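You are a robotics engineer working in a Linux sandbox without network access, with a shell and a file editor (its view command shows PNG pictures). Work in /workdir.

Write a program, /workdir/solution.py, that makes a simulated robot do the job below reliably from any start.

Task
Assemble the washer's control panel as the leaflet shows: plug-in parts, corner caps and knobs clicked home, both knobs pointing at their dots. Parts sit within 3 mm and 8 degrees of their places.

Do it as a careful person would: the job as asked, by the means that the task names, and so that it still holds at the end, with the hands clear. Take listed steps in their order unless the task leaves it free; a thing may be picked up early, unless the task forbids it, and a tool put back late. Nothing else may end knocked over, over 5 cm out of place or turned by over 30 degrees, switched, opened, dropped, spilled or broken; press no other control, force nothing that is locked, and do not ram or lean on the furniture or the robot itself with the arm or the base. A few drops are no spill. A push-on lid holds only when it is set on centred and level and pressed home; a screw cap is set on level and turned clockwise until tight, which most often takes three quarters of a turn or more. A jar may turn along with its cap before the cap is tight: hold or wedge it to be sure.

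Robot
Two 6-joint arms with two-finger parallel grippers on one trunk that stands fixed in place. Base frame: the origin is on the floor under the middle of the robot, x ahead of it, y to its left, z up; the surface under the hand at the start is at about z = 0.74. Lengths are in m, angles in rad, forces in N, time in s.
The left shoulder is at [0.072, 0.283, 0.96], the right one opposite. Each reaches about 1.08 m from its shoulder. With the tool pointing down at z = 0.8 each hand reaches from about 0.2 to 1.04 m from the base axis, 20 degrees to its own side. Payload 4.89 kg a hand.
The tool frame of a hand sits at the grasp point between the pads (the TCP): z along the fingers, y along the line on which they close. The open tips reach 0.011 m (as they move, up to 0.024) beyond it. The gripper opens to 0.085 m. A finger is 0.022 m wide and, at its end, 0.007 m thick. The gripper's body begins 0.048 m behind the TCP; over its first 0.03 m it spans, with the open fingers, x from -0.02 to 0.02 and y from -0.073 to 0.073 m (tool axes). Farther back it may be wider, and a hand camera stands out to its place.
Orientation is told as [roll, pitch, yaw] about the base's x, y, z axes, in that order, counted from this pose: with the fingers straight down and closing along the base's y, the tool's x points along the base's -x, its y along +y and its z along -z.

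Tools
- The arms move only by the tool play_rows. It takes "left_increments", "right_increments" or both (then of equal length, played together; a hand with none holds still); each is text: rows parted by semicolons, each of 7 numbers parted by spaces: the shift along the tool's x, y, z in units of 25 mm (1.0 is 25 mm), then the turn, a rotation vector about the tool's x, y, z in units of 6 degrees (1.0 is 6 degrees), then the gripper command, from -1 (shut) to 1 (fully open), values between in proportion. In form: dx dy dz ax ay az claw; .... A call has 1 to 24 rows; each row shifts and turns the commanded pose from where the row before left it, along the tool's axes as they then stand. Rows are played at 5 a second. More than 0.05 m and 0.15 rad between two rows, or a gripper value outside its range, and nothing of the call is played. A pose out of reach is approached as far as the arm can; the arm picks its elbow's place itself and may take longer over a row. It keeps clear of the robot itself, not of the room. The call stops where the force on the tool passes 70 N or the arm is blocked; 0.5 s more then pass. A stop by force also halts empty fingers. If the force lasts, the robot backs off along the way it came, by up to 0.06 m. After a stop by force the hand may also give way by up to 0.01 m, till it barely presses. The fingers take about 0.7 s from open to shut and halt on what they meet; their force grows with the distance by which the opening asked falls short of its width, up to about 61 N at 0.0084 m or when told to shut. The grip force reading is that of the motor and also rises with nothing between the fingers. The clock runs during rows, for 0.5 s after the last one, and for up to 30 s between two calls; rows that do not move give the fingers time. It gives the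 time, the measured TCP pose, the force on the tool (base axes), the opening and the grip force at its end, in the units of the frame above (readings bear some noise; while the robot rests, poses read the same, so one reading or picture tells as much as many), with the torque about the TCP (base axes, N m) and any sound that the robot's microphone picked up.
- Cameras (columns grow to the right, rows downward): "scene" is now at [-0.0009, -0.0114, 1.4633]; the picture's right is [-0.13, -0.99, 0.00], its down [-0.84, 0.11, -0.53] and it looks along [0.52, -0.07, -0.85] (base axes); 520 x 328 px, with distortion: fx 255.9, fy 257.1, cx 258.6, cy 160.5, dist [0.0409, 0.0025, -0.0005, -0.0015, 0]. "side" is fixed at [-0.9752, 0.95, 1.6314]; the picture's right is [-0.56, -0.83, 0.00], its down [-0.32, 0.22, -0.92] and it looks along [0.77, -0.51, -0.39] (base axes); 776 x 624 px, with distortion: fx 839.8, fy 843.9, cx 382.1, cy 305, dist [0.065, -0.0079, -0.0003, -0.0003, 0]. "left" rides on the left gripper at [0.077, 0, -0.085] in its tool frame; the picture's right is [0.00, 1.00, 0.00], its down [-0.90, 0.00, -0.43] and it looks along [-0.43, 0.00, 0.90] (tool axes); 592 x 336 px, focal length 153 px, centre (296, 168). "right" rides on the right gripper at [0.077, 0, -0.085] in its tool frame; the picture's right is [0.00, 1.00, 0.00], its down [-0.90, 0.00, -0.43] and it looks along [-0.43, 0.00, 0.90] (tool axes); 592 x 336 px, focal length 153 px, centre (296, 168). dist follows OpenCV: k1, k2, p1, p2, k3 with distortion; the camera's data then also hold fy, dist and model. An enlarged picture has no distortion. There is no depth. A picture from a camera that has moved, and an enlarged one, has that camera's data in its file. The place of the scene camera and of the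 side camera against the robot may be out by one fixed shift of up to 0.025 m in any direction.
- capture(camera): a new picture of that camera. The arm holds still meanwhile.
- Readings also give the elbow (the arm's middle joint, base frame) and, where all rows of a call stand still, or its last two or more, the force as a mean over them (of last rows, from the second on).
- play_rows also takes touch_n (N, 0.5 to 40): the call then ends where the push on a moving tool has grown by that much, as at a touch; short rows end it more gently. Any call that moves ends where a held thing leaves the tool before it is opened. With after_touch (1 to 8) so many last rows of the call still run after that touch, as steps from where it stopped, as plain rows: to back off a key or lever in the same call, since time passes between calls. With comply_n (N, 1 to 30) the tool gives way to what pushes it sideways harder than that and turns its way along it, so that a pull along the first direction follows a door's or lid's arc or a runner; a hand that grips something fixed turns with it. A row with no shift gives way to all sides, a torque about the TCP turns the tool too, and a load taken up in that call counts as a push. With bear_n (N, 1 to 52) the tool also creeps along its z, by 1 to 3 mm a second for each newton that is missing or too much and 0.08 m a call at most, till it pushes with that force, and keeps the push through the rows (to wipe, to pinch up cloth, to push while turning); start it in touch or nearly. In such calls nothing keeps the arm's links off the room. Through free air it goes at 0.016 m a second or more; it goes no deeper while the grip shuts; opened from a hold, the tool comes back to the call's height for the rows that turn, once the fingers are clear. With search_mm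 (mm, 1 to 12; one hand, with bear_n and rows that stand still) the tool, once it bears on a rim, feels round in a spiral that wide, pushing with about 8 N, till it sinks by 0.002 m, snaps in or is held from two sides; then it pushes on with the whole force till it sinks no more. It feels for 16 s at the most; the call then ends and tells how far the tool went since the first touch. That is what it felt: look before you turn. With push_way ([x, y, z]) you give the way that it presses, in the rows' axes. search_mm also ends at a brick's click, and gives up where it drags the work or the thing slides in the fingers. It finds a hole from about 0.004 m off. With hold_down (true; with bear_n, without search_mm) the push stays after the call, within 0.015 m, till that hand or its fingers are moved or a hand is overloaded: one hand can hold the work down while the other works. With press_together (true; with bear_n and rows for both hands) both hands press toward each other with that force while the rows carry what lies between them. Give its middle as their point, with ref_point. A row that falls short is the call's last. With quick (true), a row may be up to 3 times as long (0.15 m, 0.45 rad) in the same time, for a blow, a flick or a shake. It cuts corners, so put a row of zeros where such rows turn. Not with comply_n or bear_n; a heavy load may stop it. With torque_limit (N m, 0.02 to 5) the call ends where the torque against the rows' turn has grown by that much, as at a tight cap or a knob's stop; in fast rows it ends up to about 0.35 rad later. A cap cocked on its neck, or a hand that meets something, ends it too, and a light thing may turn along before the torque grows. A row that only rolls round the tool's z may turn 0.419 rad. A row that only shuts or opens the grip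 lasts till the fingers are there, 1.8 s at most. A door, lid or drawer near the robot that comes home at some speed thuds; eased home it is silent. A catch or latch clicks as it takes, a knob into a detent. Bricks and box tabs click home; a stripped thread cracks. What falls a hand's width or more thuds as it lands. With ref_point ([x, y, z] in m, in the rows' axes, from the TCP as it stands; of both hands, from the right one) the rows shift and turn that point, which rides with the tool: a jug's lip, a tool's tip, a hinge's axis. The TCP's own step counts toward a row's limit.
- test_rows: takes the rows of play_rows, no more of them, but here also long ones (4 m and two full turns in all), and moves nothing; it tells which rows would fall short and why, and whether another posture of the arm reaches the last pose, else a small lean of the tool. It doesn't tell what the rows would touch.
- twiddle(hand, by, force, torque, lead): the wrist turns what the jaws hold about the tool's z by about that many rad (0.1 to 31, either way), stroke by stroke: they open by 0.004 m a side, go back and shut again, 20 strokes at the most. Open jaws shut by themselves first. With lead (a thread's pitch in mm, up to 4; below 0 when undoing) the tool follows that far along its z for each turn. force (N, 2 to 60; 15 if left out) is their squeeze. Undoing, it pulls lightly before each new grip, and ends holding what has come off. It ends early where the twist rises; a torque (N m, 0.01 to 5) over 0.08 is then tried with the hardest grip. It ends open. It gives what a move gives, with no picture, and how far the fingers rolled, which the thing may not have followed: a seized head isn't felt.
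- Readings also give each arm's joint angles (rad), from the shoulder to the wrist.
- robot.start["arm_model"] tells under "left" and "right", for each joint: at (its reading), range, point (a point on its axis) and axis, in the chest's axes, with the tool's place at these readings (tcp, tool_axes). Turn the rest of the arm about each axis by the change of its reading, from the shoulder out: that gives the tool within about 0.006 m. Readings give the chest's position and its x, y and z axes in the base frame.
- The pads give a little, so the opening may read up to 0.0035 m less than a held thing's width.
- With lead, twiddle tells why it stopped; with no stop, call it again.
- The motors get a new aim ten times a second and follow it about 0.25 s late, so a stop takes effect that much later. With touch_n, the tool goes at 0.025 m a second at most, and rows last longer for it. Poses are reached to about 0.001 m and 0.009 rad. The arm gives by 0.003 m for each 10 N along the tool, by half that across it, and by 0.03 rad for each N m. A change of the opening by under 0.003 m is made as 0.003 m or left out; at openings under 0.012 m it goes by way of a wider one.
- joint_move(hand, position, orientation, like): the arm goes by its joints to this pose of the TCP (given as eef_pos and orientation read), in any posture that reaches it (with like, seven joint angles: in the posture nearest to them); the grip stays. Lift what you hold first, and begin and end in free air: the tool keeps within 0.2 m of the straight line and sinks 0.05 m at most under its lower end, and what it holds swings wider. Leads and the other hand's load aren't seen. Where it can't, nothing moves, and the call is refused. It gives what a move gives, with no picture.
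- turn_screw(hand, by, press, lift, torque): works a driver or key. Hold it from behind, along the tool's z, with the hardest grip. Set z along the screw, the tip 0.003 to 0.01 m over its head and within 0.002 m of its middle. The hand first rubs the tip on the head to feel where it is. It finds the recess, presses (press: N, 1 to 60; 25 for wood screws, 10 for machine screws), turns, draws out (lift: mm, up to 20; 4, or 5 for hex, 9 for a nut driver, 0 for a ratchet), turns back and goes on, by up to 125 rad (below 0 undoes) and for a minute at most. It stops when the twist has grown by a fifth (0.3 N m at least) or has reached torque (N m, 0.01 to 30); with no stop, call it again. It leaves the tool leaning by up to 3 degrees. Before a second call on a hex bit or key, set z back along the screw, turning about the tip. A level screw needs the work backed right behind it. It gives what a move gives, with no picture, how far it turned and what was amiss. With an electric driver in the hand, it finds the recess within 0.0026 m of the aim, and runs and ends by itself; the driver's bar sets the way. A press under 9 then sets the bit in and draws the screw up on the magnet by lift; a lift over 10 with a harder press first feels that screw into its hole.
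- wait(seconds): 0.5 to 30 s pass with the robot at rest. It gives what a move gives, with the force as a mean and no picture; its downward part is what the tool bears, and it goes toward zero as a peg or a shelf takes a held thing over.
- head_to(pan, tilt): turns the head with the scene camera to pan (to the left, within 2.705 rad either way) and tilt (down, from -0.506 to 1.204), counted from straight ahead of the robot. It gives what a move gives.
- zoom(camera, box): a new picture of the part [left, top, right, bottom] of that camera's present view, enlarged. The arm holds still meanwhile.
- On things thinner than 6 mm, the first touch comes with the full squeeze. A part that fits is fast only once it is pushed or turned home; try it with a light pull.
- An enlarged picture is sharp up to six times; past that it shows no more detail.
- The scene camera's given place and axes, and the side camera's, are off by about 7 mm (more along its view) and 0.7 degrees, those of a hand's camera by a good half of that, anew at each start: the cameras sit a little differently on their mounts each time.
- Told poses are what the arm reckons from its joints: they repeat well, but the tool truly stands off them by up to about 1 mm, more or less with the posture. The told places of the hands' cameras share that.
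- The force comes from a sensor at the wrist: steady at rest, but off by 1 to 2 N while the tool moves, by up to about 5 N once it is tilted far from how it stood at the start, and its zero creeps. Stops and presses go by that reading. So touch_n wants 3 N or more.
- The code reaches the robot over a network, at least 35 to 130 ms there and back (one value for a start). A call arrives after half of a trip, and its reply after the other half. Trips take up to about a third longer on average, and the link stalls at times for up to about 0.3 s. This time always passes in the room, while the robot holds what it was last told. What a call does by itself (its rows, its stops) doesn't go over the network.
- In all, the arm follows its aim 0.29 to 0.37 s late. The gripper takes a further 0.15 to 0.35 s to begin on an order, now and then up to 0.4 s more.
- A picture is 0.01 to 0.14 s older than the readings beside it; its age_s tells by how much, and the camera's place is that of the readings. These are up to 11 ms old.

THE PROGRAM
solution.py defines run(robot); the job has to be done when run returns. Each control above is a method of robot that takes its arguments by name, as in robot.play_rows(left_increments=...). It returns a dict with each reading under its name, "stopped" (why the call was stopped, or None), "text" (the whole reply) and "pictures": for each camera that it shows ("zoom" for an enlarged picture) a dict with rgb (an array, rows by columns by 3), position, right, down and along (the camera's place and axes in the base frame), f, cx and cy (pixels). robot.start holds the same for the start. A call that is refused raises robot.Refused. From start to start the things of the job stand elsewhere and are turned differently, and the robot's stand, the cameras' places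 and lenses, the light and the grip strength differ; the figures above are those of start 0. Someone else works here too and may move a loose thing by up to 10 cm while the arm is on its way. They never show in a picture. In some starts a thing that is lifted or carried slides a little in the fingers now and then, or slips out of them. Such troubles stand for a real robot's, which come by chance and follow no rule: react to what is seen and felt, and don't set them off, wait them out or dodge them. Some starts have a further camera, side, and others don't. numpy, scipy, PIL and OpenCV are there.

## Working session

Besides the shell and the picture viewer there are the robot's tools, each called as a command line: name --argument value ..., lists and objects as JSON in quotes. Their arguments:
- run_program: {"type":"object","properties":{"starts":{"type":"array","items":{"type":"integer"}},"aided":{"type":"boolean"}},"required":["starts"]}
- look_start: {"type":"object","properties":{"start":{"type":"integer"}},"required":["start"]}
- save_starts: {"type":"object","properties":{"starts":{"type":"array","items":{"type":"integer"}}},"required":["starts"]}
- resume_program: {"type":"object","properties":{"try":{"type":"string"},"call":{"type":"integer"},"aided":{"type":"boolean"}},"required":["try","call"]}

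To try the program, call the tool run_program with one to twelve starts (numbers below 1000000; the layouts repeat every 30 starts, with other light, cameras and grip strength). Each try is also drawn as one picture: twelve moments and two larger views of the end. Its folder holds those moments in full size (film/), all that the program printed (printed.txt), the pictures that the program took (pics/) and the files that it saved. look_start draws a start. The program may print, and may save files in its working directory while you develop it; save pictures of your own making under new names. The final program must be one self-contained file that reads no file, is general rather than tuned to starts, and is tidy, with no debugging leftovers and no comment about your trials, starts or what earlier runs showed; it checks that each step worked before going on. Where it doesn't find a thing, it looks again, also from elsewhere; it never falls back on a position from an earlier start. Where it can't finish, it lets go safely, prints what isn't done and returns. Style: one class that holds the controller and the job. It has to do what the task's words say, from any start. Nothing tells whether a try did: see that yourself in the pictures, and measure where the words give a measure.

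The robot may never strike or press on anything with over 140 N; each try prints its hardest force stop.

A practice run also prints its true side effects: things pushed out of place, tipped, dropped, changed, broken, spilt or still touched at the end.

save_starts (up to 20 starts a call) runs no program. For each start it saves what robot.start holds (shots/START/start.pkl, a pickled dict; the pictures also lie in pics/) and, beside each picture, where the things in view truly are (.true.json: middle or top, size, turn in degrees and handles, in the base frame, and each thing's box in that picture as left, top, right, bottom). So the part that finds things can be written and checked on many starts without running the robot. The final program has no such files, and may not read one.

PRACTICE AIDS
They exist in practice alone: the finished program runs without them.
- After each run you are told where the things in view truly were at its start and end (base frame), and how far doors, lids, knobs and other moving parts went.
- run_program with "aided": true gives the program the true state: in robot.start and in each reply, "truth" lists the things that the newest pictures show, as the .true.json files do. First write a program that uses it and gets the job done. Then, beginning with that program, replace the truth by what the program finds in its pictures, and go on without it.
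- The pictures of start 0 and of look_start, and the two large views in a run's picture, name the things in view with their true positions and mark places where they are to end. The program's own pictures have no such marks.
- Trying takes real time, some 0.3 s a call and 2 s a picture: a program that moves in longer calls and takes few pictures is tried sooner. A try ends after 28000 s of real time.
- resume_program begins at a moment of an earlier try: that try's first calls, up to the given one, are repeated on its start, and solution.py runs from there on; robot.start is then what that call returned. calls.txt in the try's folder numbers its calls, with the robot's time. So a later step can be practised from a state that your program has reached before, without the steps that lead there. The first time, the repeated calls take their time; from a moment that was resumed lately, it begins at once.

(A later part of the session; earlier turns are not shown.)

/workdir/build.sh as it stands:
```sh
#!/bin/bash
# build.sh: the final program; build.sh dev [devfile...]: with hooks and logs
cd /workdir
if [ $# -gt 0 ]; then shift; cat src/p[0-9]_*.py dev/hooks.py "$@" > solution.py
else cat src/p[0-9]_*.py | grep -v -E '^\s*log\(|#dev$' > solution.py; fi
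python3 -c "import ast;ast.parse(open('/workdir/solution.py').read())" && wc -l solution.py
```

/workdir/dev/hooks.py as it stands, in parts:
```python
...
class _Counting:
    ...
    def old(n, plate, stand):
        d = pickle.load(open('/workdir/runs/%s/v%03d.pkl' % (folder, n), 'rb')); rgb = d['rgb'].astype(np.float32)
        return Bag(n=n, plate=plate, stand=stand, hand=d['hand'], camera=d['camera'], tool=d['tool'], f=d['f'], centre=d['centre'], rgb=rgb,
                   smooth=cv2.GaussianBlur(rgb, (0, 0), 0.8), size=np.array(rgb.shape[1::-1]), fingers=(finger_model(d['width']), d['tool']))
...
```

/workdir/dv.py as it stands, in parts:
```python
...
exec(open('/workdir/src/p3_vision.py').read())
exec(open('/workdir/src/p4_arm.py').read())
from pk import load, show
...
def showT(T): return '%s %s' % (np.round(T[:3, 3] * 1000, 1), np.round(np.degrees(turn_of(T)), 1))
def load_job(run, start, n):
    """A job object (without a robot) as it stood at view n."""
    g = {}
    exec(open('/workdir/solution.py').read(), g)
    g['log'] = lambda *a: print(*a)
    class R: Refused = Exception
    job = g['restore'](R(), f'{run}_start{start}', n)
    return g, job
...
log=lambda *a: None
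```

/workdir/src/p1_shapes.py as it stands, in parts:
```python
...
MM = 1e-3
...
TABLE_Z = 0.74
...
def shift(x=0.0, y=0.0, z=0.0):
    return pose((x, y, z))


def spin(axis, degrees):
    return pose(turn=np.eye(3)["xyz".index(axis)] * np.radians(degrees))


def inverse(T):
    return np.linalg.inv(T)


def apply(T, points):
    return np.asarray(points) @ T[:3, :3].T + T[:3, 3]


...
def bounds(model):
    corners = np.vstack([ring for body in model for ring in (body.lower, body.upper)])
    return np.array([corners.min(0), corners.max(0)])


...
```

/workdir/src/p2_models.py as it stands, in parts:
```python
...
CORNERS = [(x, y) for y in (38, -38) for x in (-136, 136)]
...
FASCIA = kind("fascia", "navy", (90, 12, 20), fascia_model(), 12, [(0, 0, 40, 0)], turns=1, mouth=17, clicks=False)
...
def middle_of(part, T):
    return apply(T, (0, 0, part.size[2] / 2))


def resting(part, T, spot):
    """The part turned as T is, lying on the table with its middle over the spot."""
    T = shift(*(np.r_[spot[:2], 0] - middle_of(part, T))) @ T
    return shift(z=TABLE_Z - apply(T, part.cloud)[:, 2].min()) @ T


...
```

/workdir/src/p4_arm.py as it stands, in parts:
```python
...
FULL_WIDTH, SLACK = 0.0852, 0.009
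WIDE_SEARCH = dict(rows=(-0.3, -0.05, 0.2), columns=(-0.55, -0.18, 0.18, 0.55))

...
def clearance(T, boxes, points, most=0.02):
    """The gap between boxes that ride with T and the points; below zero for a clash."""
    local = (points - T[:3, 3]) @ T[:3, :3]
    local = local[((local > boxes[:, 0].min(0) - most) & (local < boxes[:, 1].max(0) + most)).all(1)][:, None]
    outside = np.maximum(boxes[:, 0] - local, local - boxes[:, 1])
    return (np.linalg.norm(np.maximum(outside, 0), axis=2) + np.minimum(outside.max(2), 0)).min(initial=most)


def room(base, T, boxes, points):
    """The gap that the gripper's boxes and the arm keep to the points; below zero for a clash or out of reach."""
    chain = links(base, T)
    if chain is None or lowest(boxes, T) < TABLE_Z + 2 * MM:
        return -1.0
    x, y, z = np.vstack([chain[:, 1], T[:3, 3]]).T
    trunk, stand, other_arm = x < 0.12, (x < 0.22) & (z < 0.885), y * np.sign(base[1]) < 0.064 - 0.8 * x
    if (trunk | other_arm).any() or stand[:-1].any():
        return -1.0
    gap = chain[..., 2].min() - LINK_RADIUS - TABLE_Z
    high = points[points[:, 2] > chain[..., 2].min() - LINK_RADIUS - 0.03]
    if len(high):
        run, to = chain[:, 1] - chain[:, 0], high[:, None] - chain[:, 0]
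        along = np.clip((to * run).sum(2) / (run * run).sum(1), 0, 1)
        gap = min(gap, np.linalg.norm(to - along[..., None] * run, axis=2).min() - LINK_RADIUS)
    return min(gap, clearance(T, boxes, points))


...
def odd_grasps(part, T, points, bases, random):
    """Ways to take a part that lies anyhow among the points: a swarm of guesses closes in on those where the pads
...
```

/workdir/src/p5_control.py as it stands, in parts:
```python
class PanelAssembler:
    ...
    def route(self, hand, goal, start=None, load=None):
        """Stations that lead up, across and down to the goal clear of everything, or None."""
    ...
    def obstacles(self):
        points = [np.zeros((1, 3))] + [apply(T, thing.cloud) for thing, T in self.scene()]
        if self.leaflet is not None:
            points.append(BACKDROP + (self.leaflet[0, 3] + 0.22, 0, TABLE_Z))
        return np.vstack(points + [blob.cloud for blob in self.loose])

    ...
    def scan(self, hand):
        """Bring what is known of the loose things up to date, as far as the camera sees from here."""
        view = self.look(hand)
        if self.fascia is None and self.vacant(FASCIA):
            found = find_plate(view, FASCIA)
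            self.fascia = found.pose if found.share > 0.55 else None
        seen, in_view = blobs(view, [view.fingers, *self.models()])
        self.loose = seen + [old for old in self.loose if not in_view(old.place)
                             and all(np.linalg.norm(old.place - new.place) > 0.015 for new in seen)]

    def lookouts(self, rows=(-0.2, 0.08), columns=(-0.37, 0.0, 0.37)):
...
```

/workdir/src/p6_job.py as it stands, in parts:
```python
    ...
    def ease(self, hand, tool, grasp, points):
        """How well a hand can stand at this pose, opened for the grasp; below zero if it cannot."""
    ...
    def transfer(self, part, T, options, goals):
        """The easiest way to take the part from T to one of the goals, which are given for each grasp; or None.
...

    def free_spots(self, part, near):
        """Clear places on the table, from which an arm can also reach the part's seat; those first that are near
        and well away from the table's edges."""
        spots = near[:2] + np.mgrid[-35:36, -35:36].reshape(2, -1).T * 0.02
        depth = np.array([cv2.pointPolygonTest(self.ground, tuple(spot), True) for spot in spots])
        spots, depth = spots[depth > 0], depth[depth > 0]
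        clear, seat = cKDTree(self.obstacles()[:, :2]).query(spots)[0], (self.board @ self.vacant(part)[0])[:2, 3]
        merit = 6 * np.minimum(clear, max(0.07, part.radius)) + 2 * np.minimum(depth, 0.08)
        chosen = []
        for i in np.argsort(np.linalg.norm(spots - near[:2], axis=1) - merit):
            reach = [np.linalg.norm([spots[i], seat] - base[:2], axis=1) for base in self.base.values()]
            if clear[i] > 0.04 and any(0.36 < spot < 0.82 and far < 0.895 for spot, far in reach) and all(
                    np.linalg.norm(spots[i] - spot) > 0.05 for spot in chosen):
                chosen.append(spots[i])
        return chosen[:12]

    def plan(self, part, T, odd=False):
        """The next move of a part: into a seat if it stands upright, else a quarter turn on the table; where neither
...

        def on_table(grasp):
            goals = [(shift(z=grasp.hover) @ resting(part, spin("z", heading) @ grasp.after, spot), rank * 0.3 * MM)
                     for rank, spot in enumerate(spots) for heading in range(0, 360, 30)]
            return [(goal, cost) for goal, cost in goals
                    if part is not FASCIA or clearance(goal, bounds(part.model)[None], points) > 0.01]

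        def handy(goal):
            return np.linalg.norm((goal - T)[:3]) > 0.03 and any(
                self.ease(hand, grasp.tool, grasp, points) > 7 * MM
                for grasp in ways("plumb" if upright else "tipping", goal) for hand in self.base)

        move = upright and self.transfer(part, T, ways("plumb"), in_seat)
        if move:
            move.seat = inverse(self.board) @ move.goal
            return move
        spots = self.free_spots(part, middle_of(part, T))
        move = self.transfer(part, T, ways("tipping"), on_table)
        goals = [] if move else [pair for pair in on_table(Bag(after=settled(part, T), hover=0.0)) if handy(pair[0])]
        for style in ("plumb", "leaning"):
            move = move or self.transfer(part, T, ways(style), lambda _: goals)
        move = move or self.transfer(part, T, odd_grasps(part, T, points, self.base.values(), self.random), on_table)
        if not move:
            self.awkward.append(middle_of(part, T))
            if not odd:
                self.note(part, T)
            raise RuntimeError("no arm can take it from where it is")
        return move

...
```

View /workdir/v/a.png

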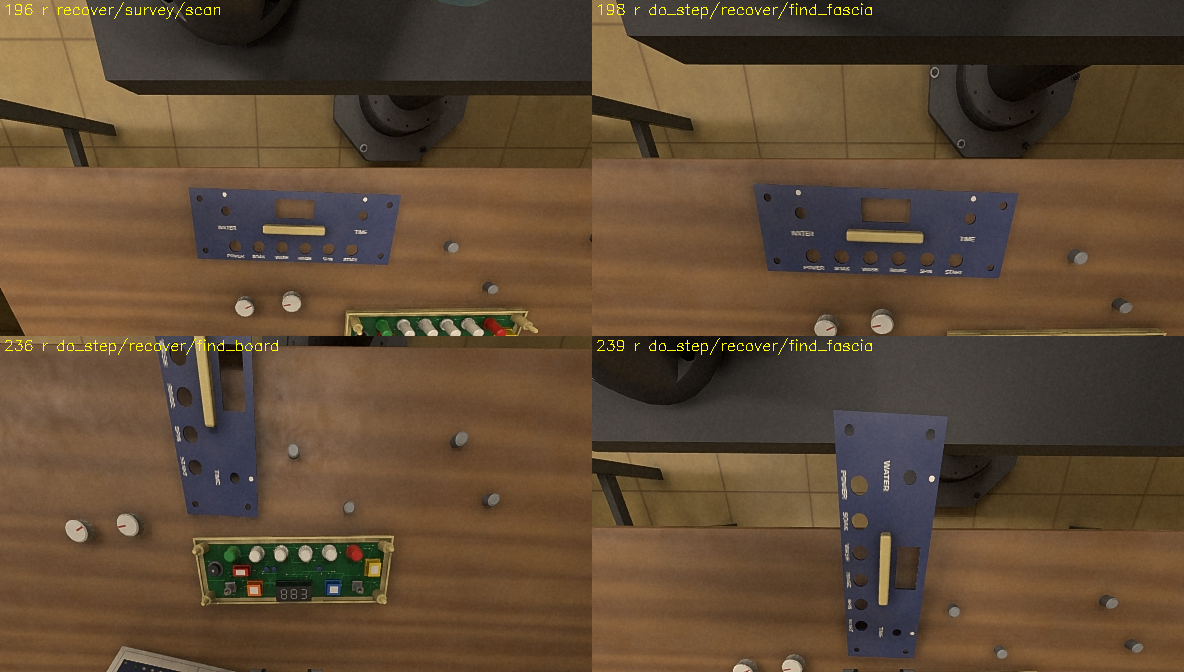

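```bash
cd /workdir && python3 - <<'E'
p='src/p5_control.py'; s=open(p).read()
a="""                             and all(np.linalg.norm(old.place - new.place) > 0.015 for new in seen)]
"""
assert a in s
s=s.replace(a,a+"""        if self.fascia is not None:  # a view that shows only an end of it takes that for loose things
            self.loose = [blob for blob in self.loose if fascia_gap(self.fascia, blob.place[None]) > 0]
""")
open(p,'w').write(s)
p='src/p4_arm.py'; s=open(p).read()
a="def room(base, T, boxes, points):"
s=s.replace(a,'''def fascia_gap(T, points):
    return clearance(T, bounds(FASCIA.model)[None], points)


'''+a)
open(p,'w').write(s)
p='src/p6_job.py'; s=open(p).read()
a="""            return [(goal, cost) for goal, cost in goals
                    if part is not FASCIA or clearance(goal, bounds(part.model)[None], points) > 0.01]
"""
assert a in s
s=s.replace(a,"""            return [(goal, cost) for goal, cost in goals if part is not FASCIA or roomy(goal)]
""")
a="""        def on_table(grasp):
"""
s=s.replace(a,"""        def roomy(goal):
            corners = apply(goal, [(x * MM, y * MM, 0) for x, y in CORNERS])
            return fascia_gap(goal, points) > 0.01 and all(
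                cv2.pointPolygonTest(self.ground, tuple(corner[:2]), True) > -0.02 for corner in corners)

"""+a)
open(p,'w').write(s)
E
./build.sh dev; grep -n "def apply" -A3 src/p1_shapes.py
cat > t23.py <<'E'
from dv import *
import sys,time
for run,start,n in [('037',145,198),('037',145,226),('037',115,180)]:
    g,job=load_job(run,start,n); F=g['FASCIA']
    T=shift(0.3276,-0.3567,0.74)@spin('z',88.2)
    k=len(job.loose)
    job.loose=[b for b in job.loose if g['fascia_gap'](T,b.place[None])>0]; job.fascia=None
    t=time.time()
    try:
        m=job.plan(F,T); print(start,n,k,len(job.loose),job.setbacks,m.style,showT(m.goal),round(time.time()-t,1))
    except RuntimeError as e: print(start,n,e)
E
python3 t23.py; echo; grep -H "PLAN fascia" runs/0{20,24,25,29,31}_start*/log.txt | grep -v "780\. *\]" | cut -c1-190; grep -c "no arm can" runs/0{20,24,25,29,31}_start*/log.txt | grep -v ":0"
```

```text
1828 solution.py
44:def apply(T, points):
45-    return np.asarray(points) @ T[:3, :3].T + T[:3, 3]
46-
47-
145 198 12 8 1 leaning [ 347.6 -316.7  740. ] [ 0.   0.  88.2] 0.1
145 226 13 9 8 leaning [ 347.6 -316.7  740. ] [ 0.   0.  88.2] 0.1
115 180 10 10 0 leaning [ 347.6 -316.7  740. ] [ 0.   0.  88.2] 0.1

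runs/024_start56/log.txt: 963.9 c644 PLAN fascia odd right [372.8 -28.4 740. ] [ -0.   -0.  -91.9] -> [ 532.8 -328.4  740. ] [  -0.    -0.  -151.9] score 8.7 w 12.0 +3.0
runs/024_start56/log.txt:1067.6 c704 PLAN fascia odd right [501.9 -10.6 784.1] [1.271e+02 1.271e+02 1.000e-01] -> [ 541.9 -330.6  760. ] [180.   0.  -0.] score 3.5 w 31.3 +3.0
runs/024_start60/log.txt:1013.2 c647 PLAN fascia plumb right [386.6 -45.5 744.6] [128.9 125.2   0.5] -> [ 546.7 -425.5  760. ] [180.   -2.7   0. ] score 12.1 w 12.0 +9.0
runs/025_start63/log.txt:1022.3 c637 PLAN fascia plumb right [425.   29.2 740. ] [ -0.   -0.  -97.6] -> [ 5.718e+02 -7.000e-01  7.800e+02] [ -0.  -0. -90.] score 11.7 w 12.0 +9.0
runs/025_start85/log.txt: 897.4 c571 PLAN fascia leaning right [ 327.8 -356.4  740.8] [-0.1 -0.2 88.6] -> [ 347.8 -336.5  740. ] [ -0.    0.  -91.4] score 14.5 w 12.0 +9.0
runs/031_start93/log.txt:1013.9 c631 PLAN fascia plumb right [423.9  29.9 740. ] [ -0.   -0.  -97.4] -> [ 5.698e+02 -1.000e-01  7.800e+02] [  0.    0.  -89.9] score 11.8 w 12.0 +9.0
runs/020_start44/log.txt:1
runs/024_start52/log.txt:1
runs/024_start61/log.txt:1
runs/025_start85/log.txt:1
runs/031_start111/log.txt:8
```

```bash
cd /workdir; cat > t24.py <<'E'
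from dv import *
import re,sys,time
from multiprocessing import Pool
def case(folder):
    run,start=folder.split('/')[-1].split('_start')
    lines=open(folder+'/log.txt').read().split('\n')
    i=next((i for i,l in enumerate(lines) if 'PLAN fascia' in l),None)
    if i is None: return folder,None
    n=int(re.search(r'pick (\d+)',next(l for l in lines[i:] if ' pick ' in l)).group(1))
    g,job=load_job(run,start,n); F=g['FASCIA']; T0=job.latest.start
    job.loose=[b for b in job.loose if g['fascia_gap'](T0,b.place[None])>0]; base_loose=list(job.loose)
    rng=np.random.default_rng(1); res=[]; bad=[]
    for k in range(60):
        if len(res)>=12: break
        a=rng.uniform(0,6.28); r=rng.uniform(0.04,0.1)*(k>0)
        T=shift(r*np.cos(a),r*np.sin(a))@T0@spin('z',rng.uniform(-20,20)*(k>0))
        job.loose=list(base_loose); job.fascia=None
        if k and (g['fascia_gap'](T,job.obstacles())<0.008 or apply(T,F.cloud)[:,0].min()<0.22): continue
        T1=T; moves=0
        try:
            while moves<5:
                job.fascia=None; m=job.plan(F,T); moves+=1
                if m.seat is not None: break
                T=m.goal
            res.append(moves)
        except RuntimeError: res.append(-1-moves); bad.append(showT(T1))
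    return f'{start} L{int(start)%30}',res,bad[:3]
seen={}
for f in sorted(glob.glob('runs/0[23]*_start*')):
    if os.path.exists(f+'/log.txt') and f[5:8] in ('025','029','031','037','024') and 'PLAN fascia' in open(f+'/log.txt').read(): seen[int(f.split('start')[1])%30]=f
with Pool(4) as p:
    for r in p.imap(case,[seen[k] for k in sorted(seen)]): print(*r,flush=True)
E
time python3 t24.py 2>&1 | tail -40
```

```text
90 L0 [1, 1, 1, 1, 1, 1, 1, 1, 1] []
91 L1 [1, 1, 1, 1, 1, 1, 1, 1, 1, 1, 1, 1] []
92 L2 [1, 1, 1, 1, 1, 1, 1, 1, 1, 1, 1, 1] []
93 L3 [1, 1, 1, 1, 1, 1, 1, 1, 1, 1, 1, 1] []
94 L4 [1, 1, 1] []
95 L5 [1, 1, 1, 1, 1, 1, 1, 1, 1, 1, 1, 1] []
96 L6 [1, 1, 1, 1, 1, 1, 1, 1, 1, 1, 1, 1] []
97 L7 [1, 1, 1, 1, 1, 1, 1, 1, 1, 1, 1, 1] []
98 L8 [1, 1, 1, 1, 1, 1, 1, 1, 1, 1] []
99 L9 [1, 1, 1] []
100 L10 [1] []
101 L11 [1, 1, 1, 1, 1, 1, 1, 1, 1, 1, 1, 1] []
102 L12 [1, 1, 1, 1, 1, 1, 1, 1, 1, 1, 1, 1] []
103 L13 [1, 1, 1, 1, 1, 1, 1, 1] []
104 L14 [1] []
105 L15 [1, 1, 1, 1, 1, 1, 1, 1, 1, 1, 1, 1] []
106 L16 [1, 1, 1, 1, 1, 1, 1, 1, 1, 1, 1, 1] []
107 L17 [1, 1, 1, 1, 1, 1, 1, 1, 1, 1, 1, 1] []
108 L18 [1, 1, 1, 1, 1, 1, 1, 1, 1, 1, 1, 1] []
109 L19 [1, 1, 1, 1, 1, 1, 1, 1, 1] []
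110 L20 [1, 1, 1, 1, 1, 1, 1, 1, 1, 1, 1, 1] []
111 L21 [1, 1, 1, 1, 1, 1, 1, 1, 1, 1, 1, 1] []
112 L22 [1, 1, 1, 1, 1, 1, 1, 1, 1, 1, 1, 1] []
83 L23 [1, 1, 1, 1, 1, 1, 1, 1, 1, 1, 1, 1] []
54 L24 [1, 1, 1, 1, 1, 1, 1, 1, 1, 1, 1, 1] []
175 L25 [2, 1, 1, 2, 2, 2, 1, 2, 5, 1, 5, 1] []
86 L26 [1, 1, 1, 1] []
57 L27 [1, 1, 1, 1, 1, 1, 1, 1, 1, 1, 1, 1] []
58 L28 [1, 1, 1, 1, 1, 1, 1, 1] []
59 L29 [1, 1, 1, 1, 1, 1, 1, 1, 1, 1, 1, 1] []
real	1m14.607s
user	1m14.345s
sys	0m7.932s
```

```bash
cd /workdir && cat > t25.py <<'E'
from dv import *
import re
folder='runs/037_start175'
lines=open(folder+'/log.txt').read().split('\n')
i=next(i for i,l in enumerate(lines) if 'PLAN fascia' in l)
n=int(re.search(r'pick (\d+)',next(l for l in lines[i:] if ' pick ' in l)).group(1))
g,job=load_job('037','175',n); F=g['FASCIA']; T0=job.latest.start
job.loose=[b for b in job.loose if g['fascia_gap'](T0,b.place[None])>0]; base_loose=list(job.loose)
rng=np.random.default_rng(1); shown=0; hist=[]
for k in range(150):
    a=rng.uniform(0,6.28); r=rng.uniform(0.04,0.1)*(k>0)
    T=shift(r*np.cos(a),r*np.sin(a))@T0@spin('z',rng.uniform(-20,20)*(k>0))
    job.loose=list(base_loose); job.fascia=None
    if k and (g['fascia_gap'](T,job.obstacles())<0.008 or apply(T,F.cloud)[:,0].min()<0.22): continue
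    trail=[]
    try:
        for moves in range(5):
            job.fascia=None; m=job.plan(F,T); trail.append((T,m))
            if m.seat is not None: break
            T=m.goal
    except RuntimeError: trail=[]
    hist.append(len(trail))
    if len(trail)>2 and shown<2:
        shown+=1; pts=job.obstacles()
        for T,m in trail[:3]:
            print(showT(T),m.style,m.hand,'->',showT(m.goal))
            for gr in g['grasps'](F,T):
                if gr.style=='plumb':
                    for h in job.base:
                        goal=job.board@F.seats[0]@inverse(T)@gr.tool
                        mv=Bag(**vars(gr),hand=h,kind=F,held=inverse(gr.tool)@T)
                        print('    ',h,round(job.ease(h,gr.tool,gr,pts),4),round(job.ease(h,goal,gr,pts),4),round(g['roll_of'](job.base[h],gr.tool),2),round(g['roll_of'](job.base[h],goal),2),bool(job.route(h,goal,gr.tool,mv)))
print(np.bincount(hist))
E
python3 t25.py
```

```text
[ 310.6 -445.1  740. ] [ 0.   0.  79.6] odd right -> [ 330.6 -345.1  740. ] [ 0.   0.  79.6]
     left -1.0 0.0063 -2.53 0.87 False
     right -1.0 0.0061 -2.05 1.89 True
     left -1.0 0.006 0.61 -2.27 False
     right -1.0 0.0062 1.09 -1.25 True
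[ 330.6 -345.1  740. ] [ 0.   0.  79.6] odd right -> [ 330.6 -345.1  740. ] [ 0.   0.  79.6]
     left -1.0 0.0063 -2.45 0.87 False
     right -1.0 0.0061 -1.62 1.89 True
     left -1.0 0.006 0.69 -2.27 False
     right -1.0 0.0062 1.53 -1.25 True
[ 330.6 -345.1  740. ] [ 0.   0.  79.6] odd right -> [ 330.6 -345.1  740. ] [ 0.   0.  79.6]
     left -1.0 0.0063 -2.45 0.87 False
     right -1.0 0.0061 -1.62 1.89 True
     left -1.0 0.006 0.69 -2.27 False
     right -1.0 0.0062 1.53 -1.25 True
[ 349.  -394.9  740. ] [  0.    0.  101.3] odd right -> [ 329.  -334.9  740. ] [  0.    0.  101.3]
     left -1.0 0.0063 -2.84 0.87 False
     right -1.0 0.0061 -2.16 1.89 True
     left -1.0 0.006 0.3 -2.27 False
     right -1.0 0.0062 0.98 -1.25 True
[ 329.  -334.9  740. ] [  0.    0.  101.3] odd right -> [ 329.  -334.9  740. ] [  0.    0.  101.3]
     left -1.0 0.0063 -2.83 0.87 False
     right -1.0 0.0061 -1.96 1.89 True
     left -1.0 0.006 0.31 -2.27 False
     right -1.0 0.0062 1.19 -1.25 True
[ 329.  -334.9  740. ] [  0.    0.  101.3] odd right -> [ 329.  -334.9  740. ] [  0.    0.  -78.7]
     left -1.0 0.0063 -2.83 0.87 False
     right -1.0 0.0061 -1.96 1.89 True
     left -1.0 0.006 0.31 -2.27 False
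     right -1.0 0.0062 1.19 -1.25 True
[ 0 26 13  1  0 15]
```

```bash
cd /workdir && python3 - <<'E'
p='src/p6_job.py'; s=open(p).read()
a="        return chosen[:12]\n"
assert a in s
s=s.replace(a,"        return chosen if part is FASCIA else chosen[:12]\n")
a="""        move = move or self.transfer(part, T, odd_grasps(part, T, points, self.base.values(), self.random), on_table)
"""
assert a in s
s=s.replace(a,"""        others = [] if move else odd_grasps(part, T, points, self.base.values(), self.random)
        move = move or self.transfer(part, T, others, lambda _: goals) or self.transfer(part, T, others, on_table)
""")
open(p,'w').write(s)
E
./build.sh dev; time python3 t25.py
```

```text
1829 solution.py
Still running in the background as job /tmp/bash_jobs.1000/d4c7b4d8bb9e (pid 12922).
```

```bash
cd /workdir && cat /tmp/bash_jobs.1000/d4c7b4d8bb9e/stdout; kill -- -$(cat /tmp/bash_jobs.1000/d4c7b4d8bb9e/pid); cat > t26.py <<'E'
from dv import *
import re,time,cProfile,pstats
folder='runs/037_start175'
lines=open(folder+'/log.txt').read().split('\n')
i=next(i for i,l in enumerate(lines) if 'PLAN fascia' in l)
n=int(re.search(r'pick (\d+)',next(l for l in lines[i:] if ' pick ' in l)).group(1))
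g,job=load_job('037','175',n); F=g['FASCIA']; T0=job.latest.start
job.loose=[b for b in job.loose if g['fascia_gap'](T0,b.place[None])>0]; job.fascia=None
print(np.round(job.ground.reshape(-1,2),2).tolist()); print([np.round(b.place[:2],2).tolist() for b in job.loose])
for T in (shift(.3106,-.4451,.74)@spin('z',79.6), shift(.3306,-.3451,.74)@spin('z',79.6)):
    pts=job.obstacles(); spots=job.free_spots(F,g['middle_of'](F,T)); print(len(spots),len(pts))
    for gr in g['grasps'](F,T): print(gr.style,[round(float(job.ease(h,gr.tool,gr,pts)),4) for h in job.base],end='; ')
    t=time.time(); pr=cProfile.Profile(); pr.enable()
    m=job.plan(F,T); pr.disable(); print('\n',m.style,showT(m.goal),round(time.time()-t,1),flush=True)
    pstats.Stats(pr).sort_stats('cumtime').print_stats(7)
E
timeout 300 python3 t26.py | grep -v '^$' | cut -c1-250
```

```text
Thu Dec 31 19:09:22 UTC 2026
1829 solution.py
[[0.7099999785423279, -0.4399999976158142], [0.5899999737739563, 0.1599999964237213], [0.5199999809265137, 0.20999999344348907], [0.3499999940395355, 0.15000000596046448], [0.3400000035762787, 0.10000000149011612], [0.2800000011920929, -0.20000000298
[[0.46, -0.44], [0.45, -0.36], [0.41, 0.17], [0.42, -0.04], [0.34, 0.1], [0.35, -0.12], [0.71, -0.44], [0.22, -0.33], [0.21, 0.21]]
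35 13977
plumb [-1.0, -1.0]; leaning [-1.0, -1.0]; leaning [-1.0, -1.0]; plumb [-1.0, -1.0]; leaning [-1.0, -1.0]; leaning [-1.0, -1.0]; 
 odd [ 330.6 -345.1  740. ] [ 0.   0.  79.6] 10.6
         1488292 function calls (1488271 primitive calls) in 10.628 seconds
   Ordered by: cumulative time
   List reduced from 233 to 7 due to restriction <7>
   ncalls  tottime  percall  cumtime  percall filename:lineno(function)
        1    0.000    0.000   10.628   10.628 <string>:1401(plan)
       25    0.039    0.002    6.160    0.246 <string>:1418(on_table)
        6    0.004    0.001    6.025    1.004 <string>:1365(transfer)
    10500    0.017    0.000    5.359    0.001 <string>:1413(roomy)
    10500    0.011    0.000    5.279    0.001 <string>:837(fascia_gap)
    10557    2.470    0.000    5.043    0.000 <string>:829(clearance)
        1    0.006    0.006    4.306    4.306 <string>:892(odd_grasps)
36 13977
plumb [-1.0, -1.0]; leaning [-1.0, 0.0084]; leaning [-1.0, 0.0082]; plumb [-1.0, -1.0]; leaning [-1.0, -1.0]; leaning [-1.0, -1.0]; 
 odd [ 330.6 -345.1  740. ] [ 0.   0.  79.6] 12.5
         1865712 function calls (1865699 primitive calls) in 12.542 seconds
   Ordered by: cumulative time
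   List reduced from 194 to 7 due to restriction <7>
   ncalls  tottime  percall  cumtime  percall filename:lineno(function)
        1    0.000    0.000   12.542   12.542 <string>:1401(plan)
       31    0.050    0.002    7.829    0.253 <string>:1418(on_table)
        6    0.005    0.001    7.708    1.285 <string>:1365(transfer)
    13392    0.022    0.000    6.811    0.001 <string>:1413(roomy)
    13392    0.014    0.000    6.711    0.001 <string>:837(fascia_gap)
    13459    3.125    0.000    6.407    0.000 <string>:829(clearance)
        1    0.006    0.006    4.537    4.537 <string>:892(odd_grasps)
```

```bash
cd /workdir && python3 - <<'E'
p='src/p6_job.py'; s=open(p).read()
old=s[s.index("    def free_spots(self, part, near):"):s.index("        clear, seat = cKDTree")]
new='''    def inland(self, spots):
        """How far the spots lie within the part of the table that is known."""
        return np.array([cv2.pointPolygonTest(self.ground, tuple(spot[:2]), True) for spot in spots])

    def berths(self, near):
        """Poses on the table that leave room round the fascia, the nearest first, each with its cost."""
        spots, points, corners = near[:2] + GRID, self.obstacles(), np.c_[CORNERS, np.zeros(4)] * MM
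        poses = [shift(*spot, TABLE_Z) @ spin("z", heading) for spot in spots[self.inland(spots) > 0.02]
                 for heading in range(0, 360, 15)]
        return [(T, np.linalg.norm(T[:2, 3] - near[:2]) / 50) for T in poses
                if self.inland(apply(T, corners)).min() > -0.02 and fascia_gap(T, points) > 0.01]

    def free_spots(self, part, near):
        """Clear places on the table, from which an arm can also reach the part's seat; those first that are near
        and well away from the table's edges."""
        spots = near[:2] + GRID
        depth = self.inland(spots)
        spots, depth = spots[depth > 0], depth[depth > 0]
'''
s=s.replace(old,new)
s=s.replace("        return chosen if part is FASCIA else chosen[:12]\n","        return chosen[:12]\n")
old=s[s.index("        def roomy(goal):"):s.index("        def handy(goal):")]
new='''        def on_table(grasp):
            if part is FASCIA:
                return spots
            return [(shift(z=grasp.hover) @ resting(part, spin("z", heading) @ grasp.after, spot), rank * 0.3 * MM)
                    for rank, spot in enumerate(spots) for heading in range(0, 360, 30)]

'''
s=s.replace(old,new)
a="        spots = self.free_spots(part, middle_of(part, T))\n"
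assert a in s
s=s.replace(a,"        spots = self.berths(T[:3, 3]) if part is FASCIA else self.free_spots(part, middle_of(part, T))\n")
open(p,'w').write(s)
p='src/p4_arm.py'; s=open(p).read()
a="WIDE_SEARCH = "
i=s.index(a); j=s.index('\n',i)+1
s=s[:j]+"GRID = np.array(sorted(product(range(-35, 36), repeat=2), key=np.linalg.norm)) * 0.02  # from the middle outwards\n"+s[j:]
open(p,'w').write(s)
E
./build.sh dev; sed -n '/    def plan/,/# ---.*picking/p' src/p6_job.py; timeout 300 python3 t26.py | grep -v '^$' | cut -c1-150 | tail -n +3
```

```text
1838 solution.py
    def plan(self, part, T, odd=False):
        """The next move of a part: into a seat if it stands upright, else a quarter turn on the table; where neither
        can be done, or where it lies oddly, to a better place."""
        upright, points = T[2, 2] > 0.5, self.obstacles()

        def ways(style, at=T):
            return [] if odd else [grasp for grasp in grasps(part, at) if grasp.style == style]

        def in_seat(_):
            return [(self.board @ seat @ turn, np.linalg.norm((self.board @ seat - T)[:3, 3]) / 100)
                    for seat in self.vacant(part) for turn in part.turns]

        def on_table(grasp):
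            if part is FASCIA:
                return spots
            return [(shift(z=grasp.hover) @ resting(part, spin("z", heading) @ grasp.after, spot), rank * 0.3 * MM)
                    for rank, spot in enumerate(spots) for heading in range(0, 360, 30)]

        def handy(goal):
            return np.linalg.norm((goal - T)[:3]) > 0.03 and any(
                self.ease(hand, grasp.tool, grasp, points) > 7 * MM
                for grasp in ways("plumb" if upright else "tipping", goal) for hand in self.base)

        move = upright and self.transfer(part, T, ways("plumb"), in_seat)
        if move:
            move.seat = inverse(self.board) @ move.goal
            return move
        spots = self.berths(T[:3, 3]) if part is FASCIA else self.free_spots(part, middle_of(part, T))
        move = self.transfer(part, T, ways("tipping"), on_table)
        goals = [] if move else [pair for pair in on_table(Bag(after=settled(part, T), hover=0.0)) if handy(pair[0])]
        for style in ("plumb", "leaning"):
            move = move or self.transfer(part, T, ways(style), lambda _: goals)
        others = [] if move else odd_grasps(part, T, points, self.base.values(), self.random)
        move = move or self.transfer(part, T, others, lambda _: goals) or self.transfer(part, T, others, on_table)
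        if not move:
            self.awkward.append(middle_of(part, T))
            if not odd:
                self.note(part, T)
            raise RuntimeError("no arm can take it from where it is")
        return move

    # ------------------------------------------------------------ picking up and putting down
12 13977
plumb [-1.0, -1.0]; leaning [-1.0, -1.0]; leaning [-1.0, -1.0]; plumb [-1.0, -1.0]; leaning [-1.0, -1.0]; leaning [-1.0, -1.0]; 
 odd [ 350.6 -385.1  740. ] [  0.   0. -75.] 8.3
         901866 function calls (901845 primitive calls) in 8.322 seconds
   Ordered by: cumulative time
   List reduced from 214 to 7 due to restriction <7>
   ncalls  tottime  percall  cumtime  percall filename:lineno(function)
        1    0.001    0.001    8.321    8.321 <string>:1414(plan)
        1    0.006    0.006    4.506    4.506 <string>:893(odd_grasps)
        3    0.059    0.020    4.491    1.497 <string>:696(swarm)
       33    0.023    0.001    4.424    0.134 <string>:925(<lambda>)
       36    3.490    0.097    4.404    0.122 <string>:900(judge)
        1    0.040    0.040    3.523    3.523 <string>:1390(berths)
     4886    0.006    0.000    3.066    0.001 <string>:838(fascia_gap)
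12 13977
plumb [-1.0, -1.0]; leaning [-1.0, 0.0084]; leaning [-1.0, 0.0082]; plumb [-1.0, -1.0]; leaning [-1.0, -1.0]; leaning [-1.0, -1.0]; 
 leaning [ 350.6 -345.1  740. ] [ -0.  -0. -90.] 3.7
         850650 function calls in 3.710 seconds
   Ordered by: cumulative time
   List reduced from 129 to 7 due to restriction <7>
   ncalls  tottime  percall  cumtime  percall filename:lineno(function)
        1    0.001    0.001    3.710    3.710 <string>:1414(plan)
        1    0.040    0.040    3.500    3.500 <string>:1390(berths)
     4886    0.006    0.000    3.042    0.001 <string>:838(fascia_gap)
     4962    1.296    0.000    2.953    0.001 <string>:830(clearance)
    53951    1.673    0.000    1.673    0.000 {method 'reduce' of 'numpy.ufunc' objects}
     4962    0.003    0.000    0.943    0.000 {method 'all' of 'numpy.ndarray' objects}
```

```bash
cd /workdir && nproc && cat > t25.py <<'E'
from dv import *
import re
from multiprocessing import Pool
folder='runs/037_start175'
lines=open(folder+'/log.txt').read().split('\n')
i=next(i for i,l in enumerate(lines) if 'PLAN fascia' in l)
n=int(re.search(r'pick (\d+)',next(l for l in lines[i:] if ' pick ' in l)).group(1))
g,job=load_job('037','175',n); F=g['FASCIA']; T0=job.latest.start
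base_loose=[b for b in job.loose if g['fascia_gap'](T0,b.place[None])>0]
rng=np.random.default_rng(1); cases=[]
job.loose=list(base_loose); job.fascia=None; pts=job.obstacles()
for k in range(150):
    a=rng.uniform(0,6.28); r=rng.uniform(0.04,0.1)*(k>0)
    T=shift(r*np.cos(a),r*np.sin(a))@T0@spin('z',rng.uniform(-20,20)*(k>0))
    if not(k and (g['fascia_gap'](T,pts)<0.008 or apply(T,F.cloud)[:,0].min()<0.22)): cases.append(T)
def case(T):
    trail=[]; T1=T
    try:
        for moves in range(4):
            job.loose=list(base_loose); job.fascia=None; m=job.plan(F,T); trail.append(m.style)
            if m.seat is not None: break
            T=m.goal
        else: trail.append('LOOP')
    except RuntimeError: trail.append('FAIL '+showT(T1))
    return ' '.join(trail)
from collections import Counter
with Pool(3) as p: print(Counter(p.map(case,cases)))
E
time OMP_NUM_THREADS=1 timeout 550 python3 t25.py
```

```text
2
Counter({'plumb': 26, 'leaning plumb': 24, 'odd plumb': 5})
real	1m9.433s
user	2m0.677s
sys	0m4.419s
```

```bash
cd /workdir; cat > t27.py <<'E'
from dv import *
import re,sys
from multiprocessing import Pool
from collections import Counter
def case(folder):
    run,start=folder.split('/')[-1].split('_start')
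    lines=open(folder+'/log.txt').read().split('\n')
    n=int(re.search(r'pick (\d+)',next(l for l in lines if ' pick ' in l)).group(1))
    g,job=load_job(run,start,n); base_loose=list(job.loose); fas=job.fascia; pts=job.obstacles()
    tree=cKDTree(pts[:,:2]); rng=np.random.default_rng(int(start)); K={k.name:k for k in g['KINDS']}
    homes=[b.place for b in base_loose if job.inland([b.place])[0]>-0.001]
    res=Counter(); bad=[]; done=0
    while done<int(sys.argv[1]):
        part=K[rng.choice(['blue relay','fuse','display','buzzer','white button','corner cap','knob'])]
        a=rng.uniform(0,6.28); spot=homes[rng.integers(len(homes))][:2]+rng.uniform(0.03,0.1)*np.array([np.cos(a),np.sin(a)])
        if spot[0]<0.23 or tree.query(spot)[0]<part.radius+0.015: continue
        lying=part.name in('blue relay','fuse','display')
        T=T1=g['resting'](part,spin('z',rng.uniform(0,360))@spin('x',90*lying),spot); trail=[]; done+=1
        try:
            for moves in range(5):
                job.loose=list(base_loose); job.fascia=fas; m=job.plan(part,T); trail.append(m.style)
                if m.seat is not None: break
                T=shift(z=-m.hover)@m.goal
            else: trail.append('LOOP')
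        except RuntimeError: trail.append('FAIL')
        res[len(trail) if trail[-1]=='plumb' else trail[-1]]+=1
        if trail[-1]!='plumb': bad.append((part.name,np.round(spot,3).tolist(),trail))
    return f'{start} L{int(start)%30}',dict(res),bad
seen={}
for f in sorted(glob.glob('runs/0[23]*_start*')):
    if os.path.exists(f+'/log.txt') and f[5:8] in ('025','029','031','037') and ' pick ' in open(f+'/log.txt').read(): seen[int(f.split('start')[1])%30]=f
with Pool(2) as p:
    for r in p.imap(case,[seen[k] for k in sorted(seen)]): print(*r,flush=True)
E
time OMP_NUM_THREADS=1 timeout 570 python3 t27.py 20 2>&1 | cut -c1-260
```

```text
90 L0 {1: 15, 2: 3, 3: 2} []
91 L1 {1: 12, 2: 4, 3: 4} []
92 L2 {1: 9, 3: 5, 2: 6} []
93 L3 {1: 13, 2: 3, 3: 4} []
94 L4 {1: 13, 3: 5, 2: 2} []
95 L5 {1: 18, 2: 1, 3: 1} []
96 L6 {1: 12, 2: 7, 3: 1} []
97 L7 {1: 12, 2: 5, 3: 3} []
98 L8 {2: 3, 1: 12, 3: 5} []
99 L9 {1: 14, 3: 4, 2: 2} []
100 L10 {1: 13, 2: 4, 3: 3} []
101 L11 {3: 10, 1: 4, 2: 6} []
102 L12 {2: 5, 1: 12, 3: 3} []
103 L13 {1: 18, 2: 2} []
104 L14 {3: 6, 1: 8, 2: 6} []
105 L15 {1: 16, 2: 2, 3: 2} []
106 L16 {3: 6, 1: 10, 2: 4} []
107 L17 {3: 3, 1: 13, 2: 4} []
108 L18 {2: 5, 1: 13, 3: 2} []
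109 L19 {1: 10, 2: 9, 3: 1} []
110 L20 {1: 14, 3: 3, 2: 3} []
111 L21 {1: 13, 2: 3, 3: 4} []
112 L22 {1: 10, 2: 6, 3: 4} []
83 L23 {1: 15, 2: 4, 3: 1} []
175 L25 {3: 8, 1: 10, 2: 2} []
86 L26 {2: 6, 3: 7, 1: 7} []
real	2m42.693s
user	5m16.039s
sys	0m3.671s
```

```bash
cd /workdir && rm -rf src_bak8; cp -r src src_bak8; ./build.sh && awk 'length>120' solution.py; python3 lint.py; ./build.sh dev
```

```text
1744 solution.py
unused method __init__
unread fields []
1838 solution.py
```

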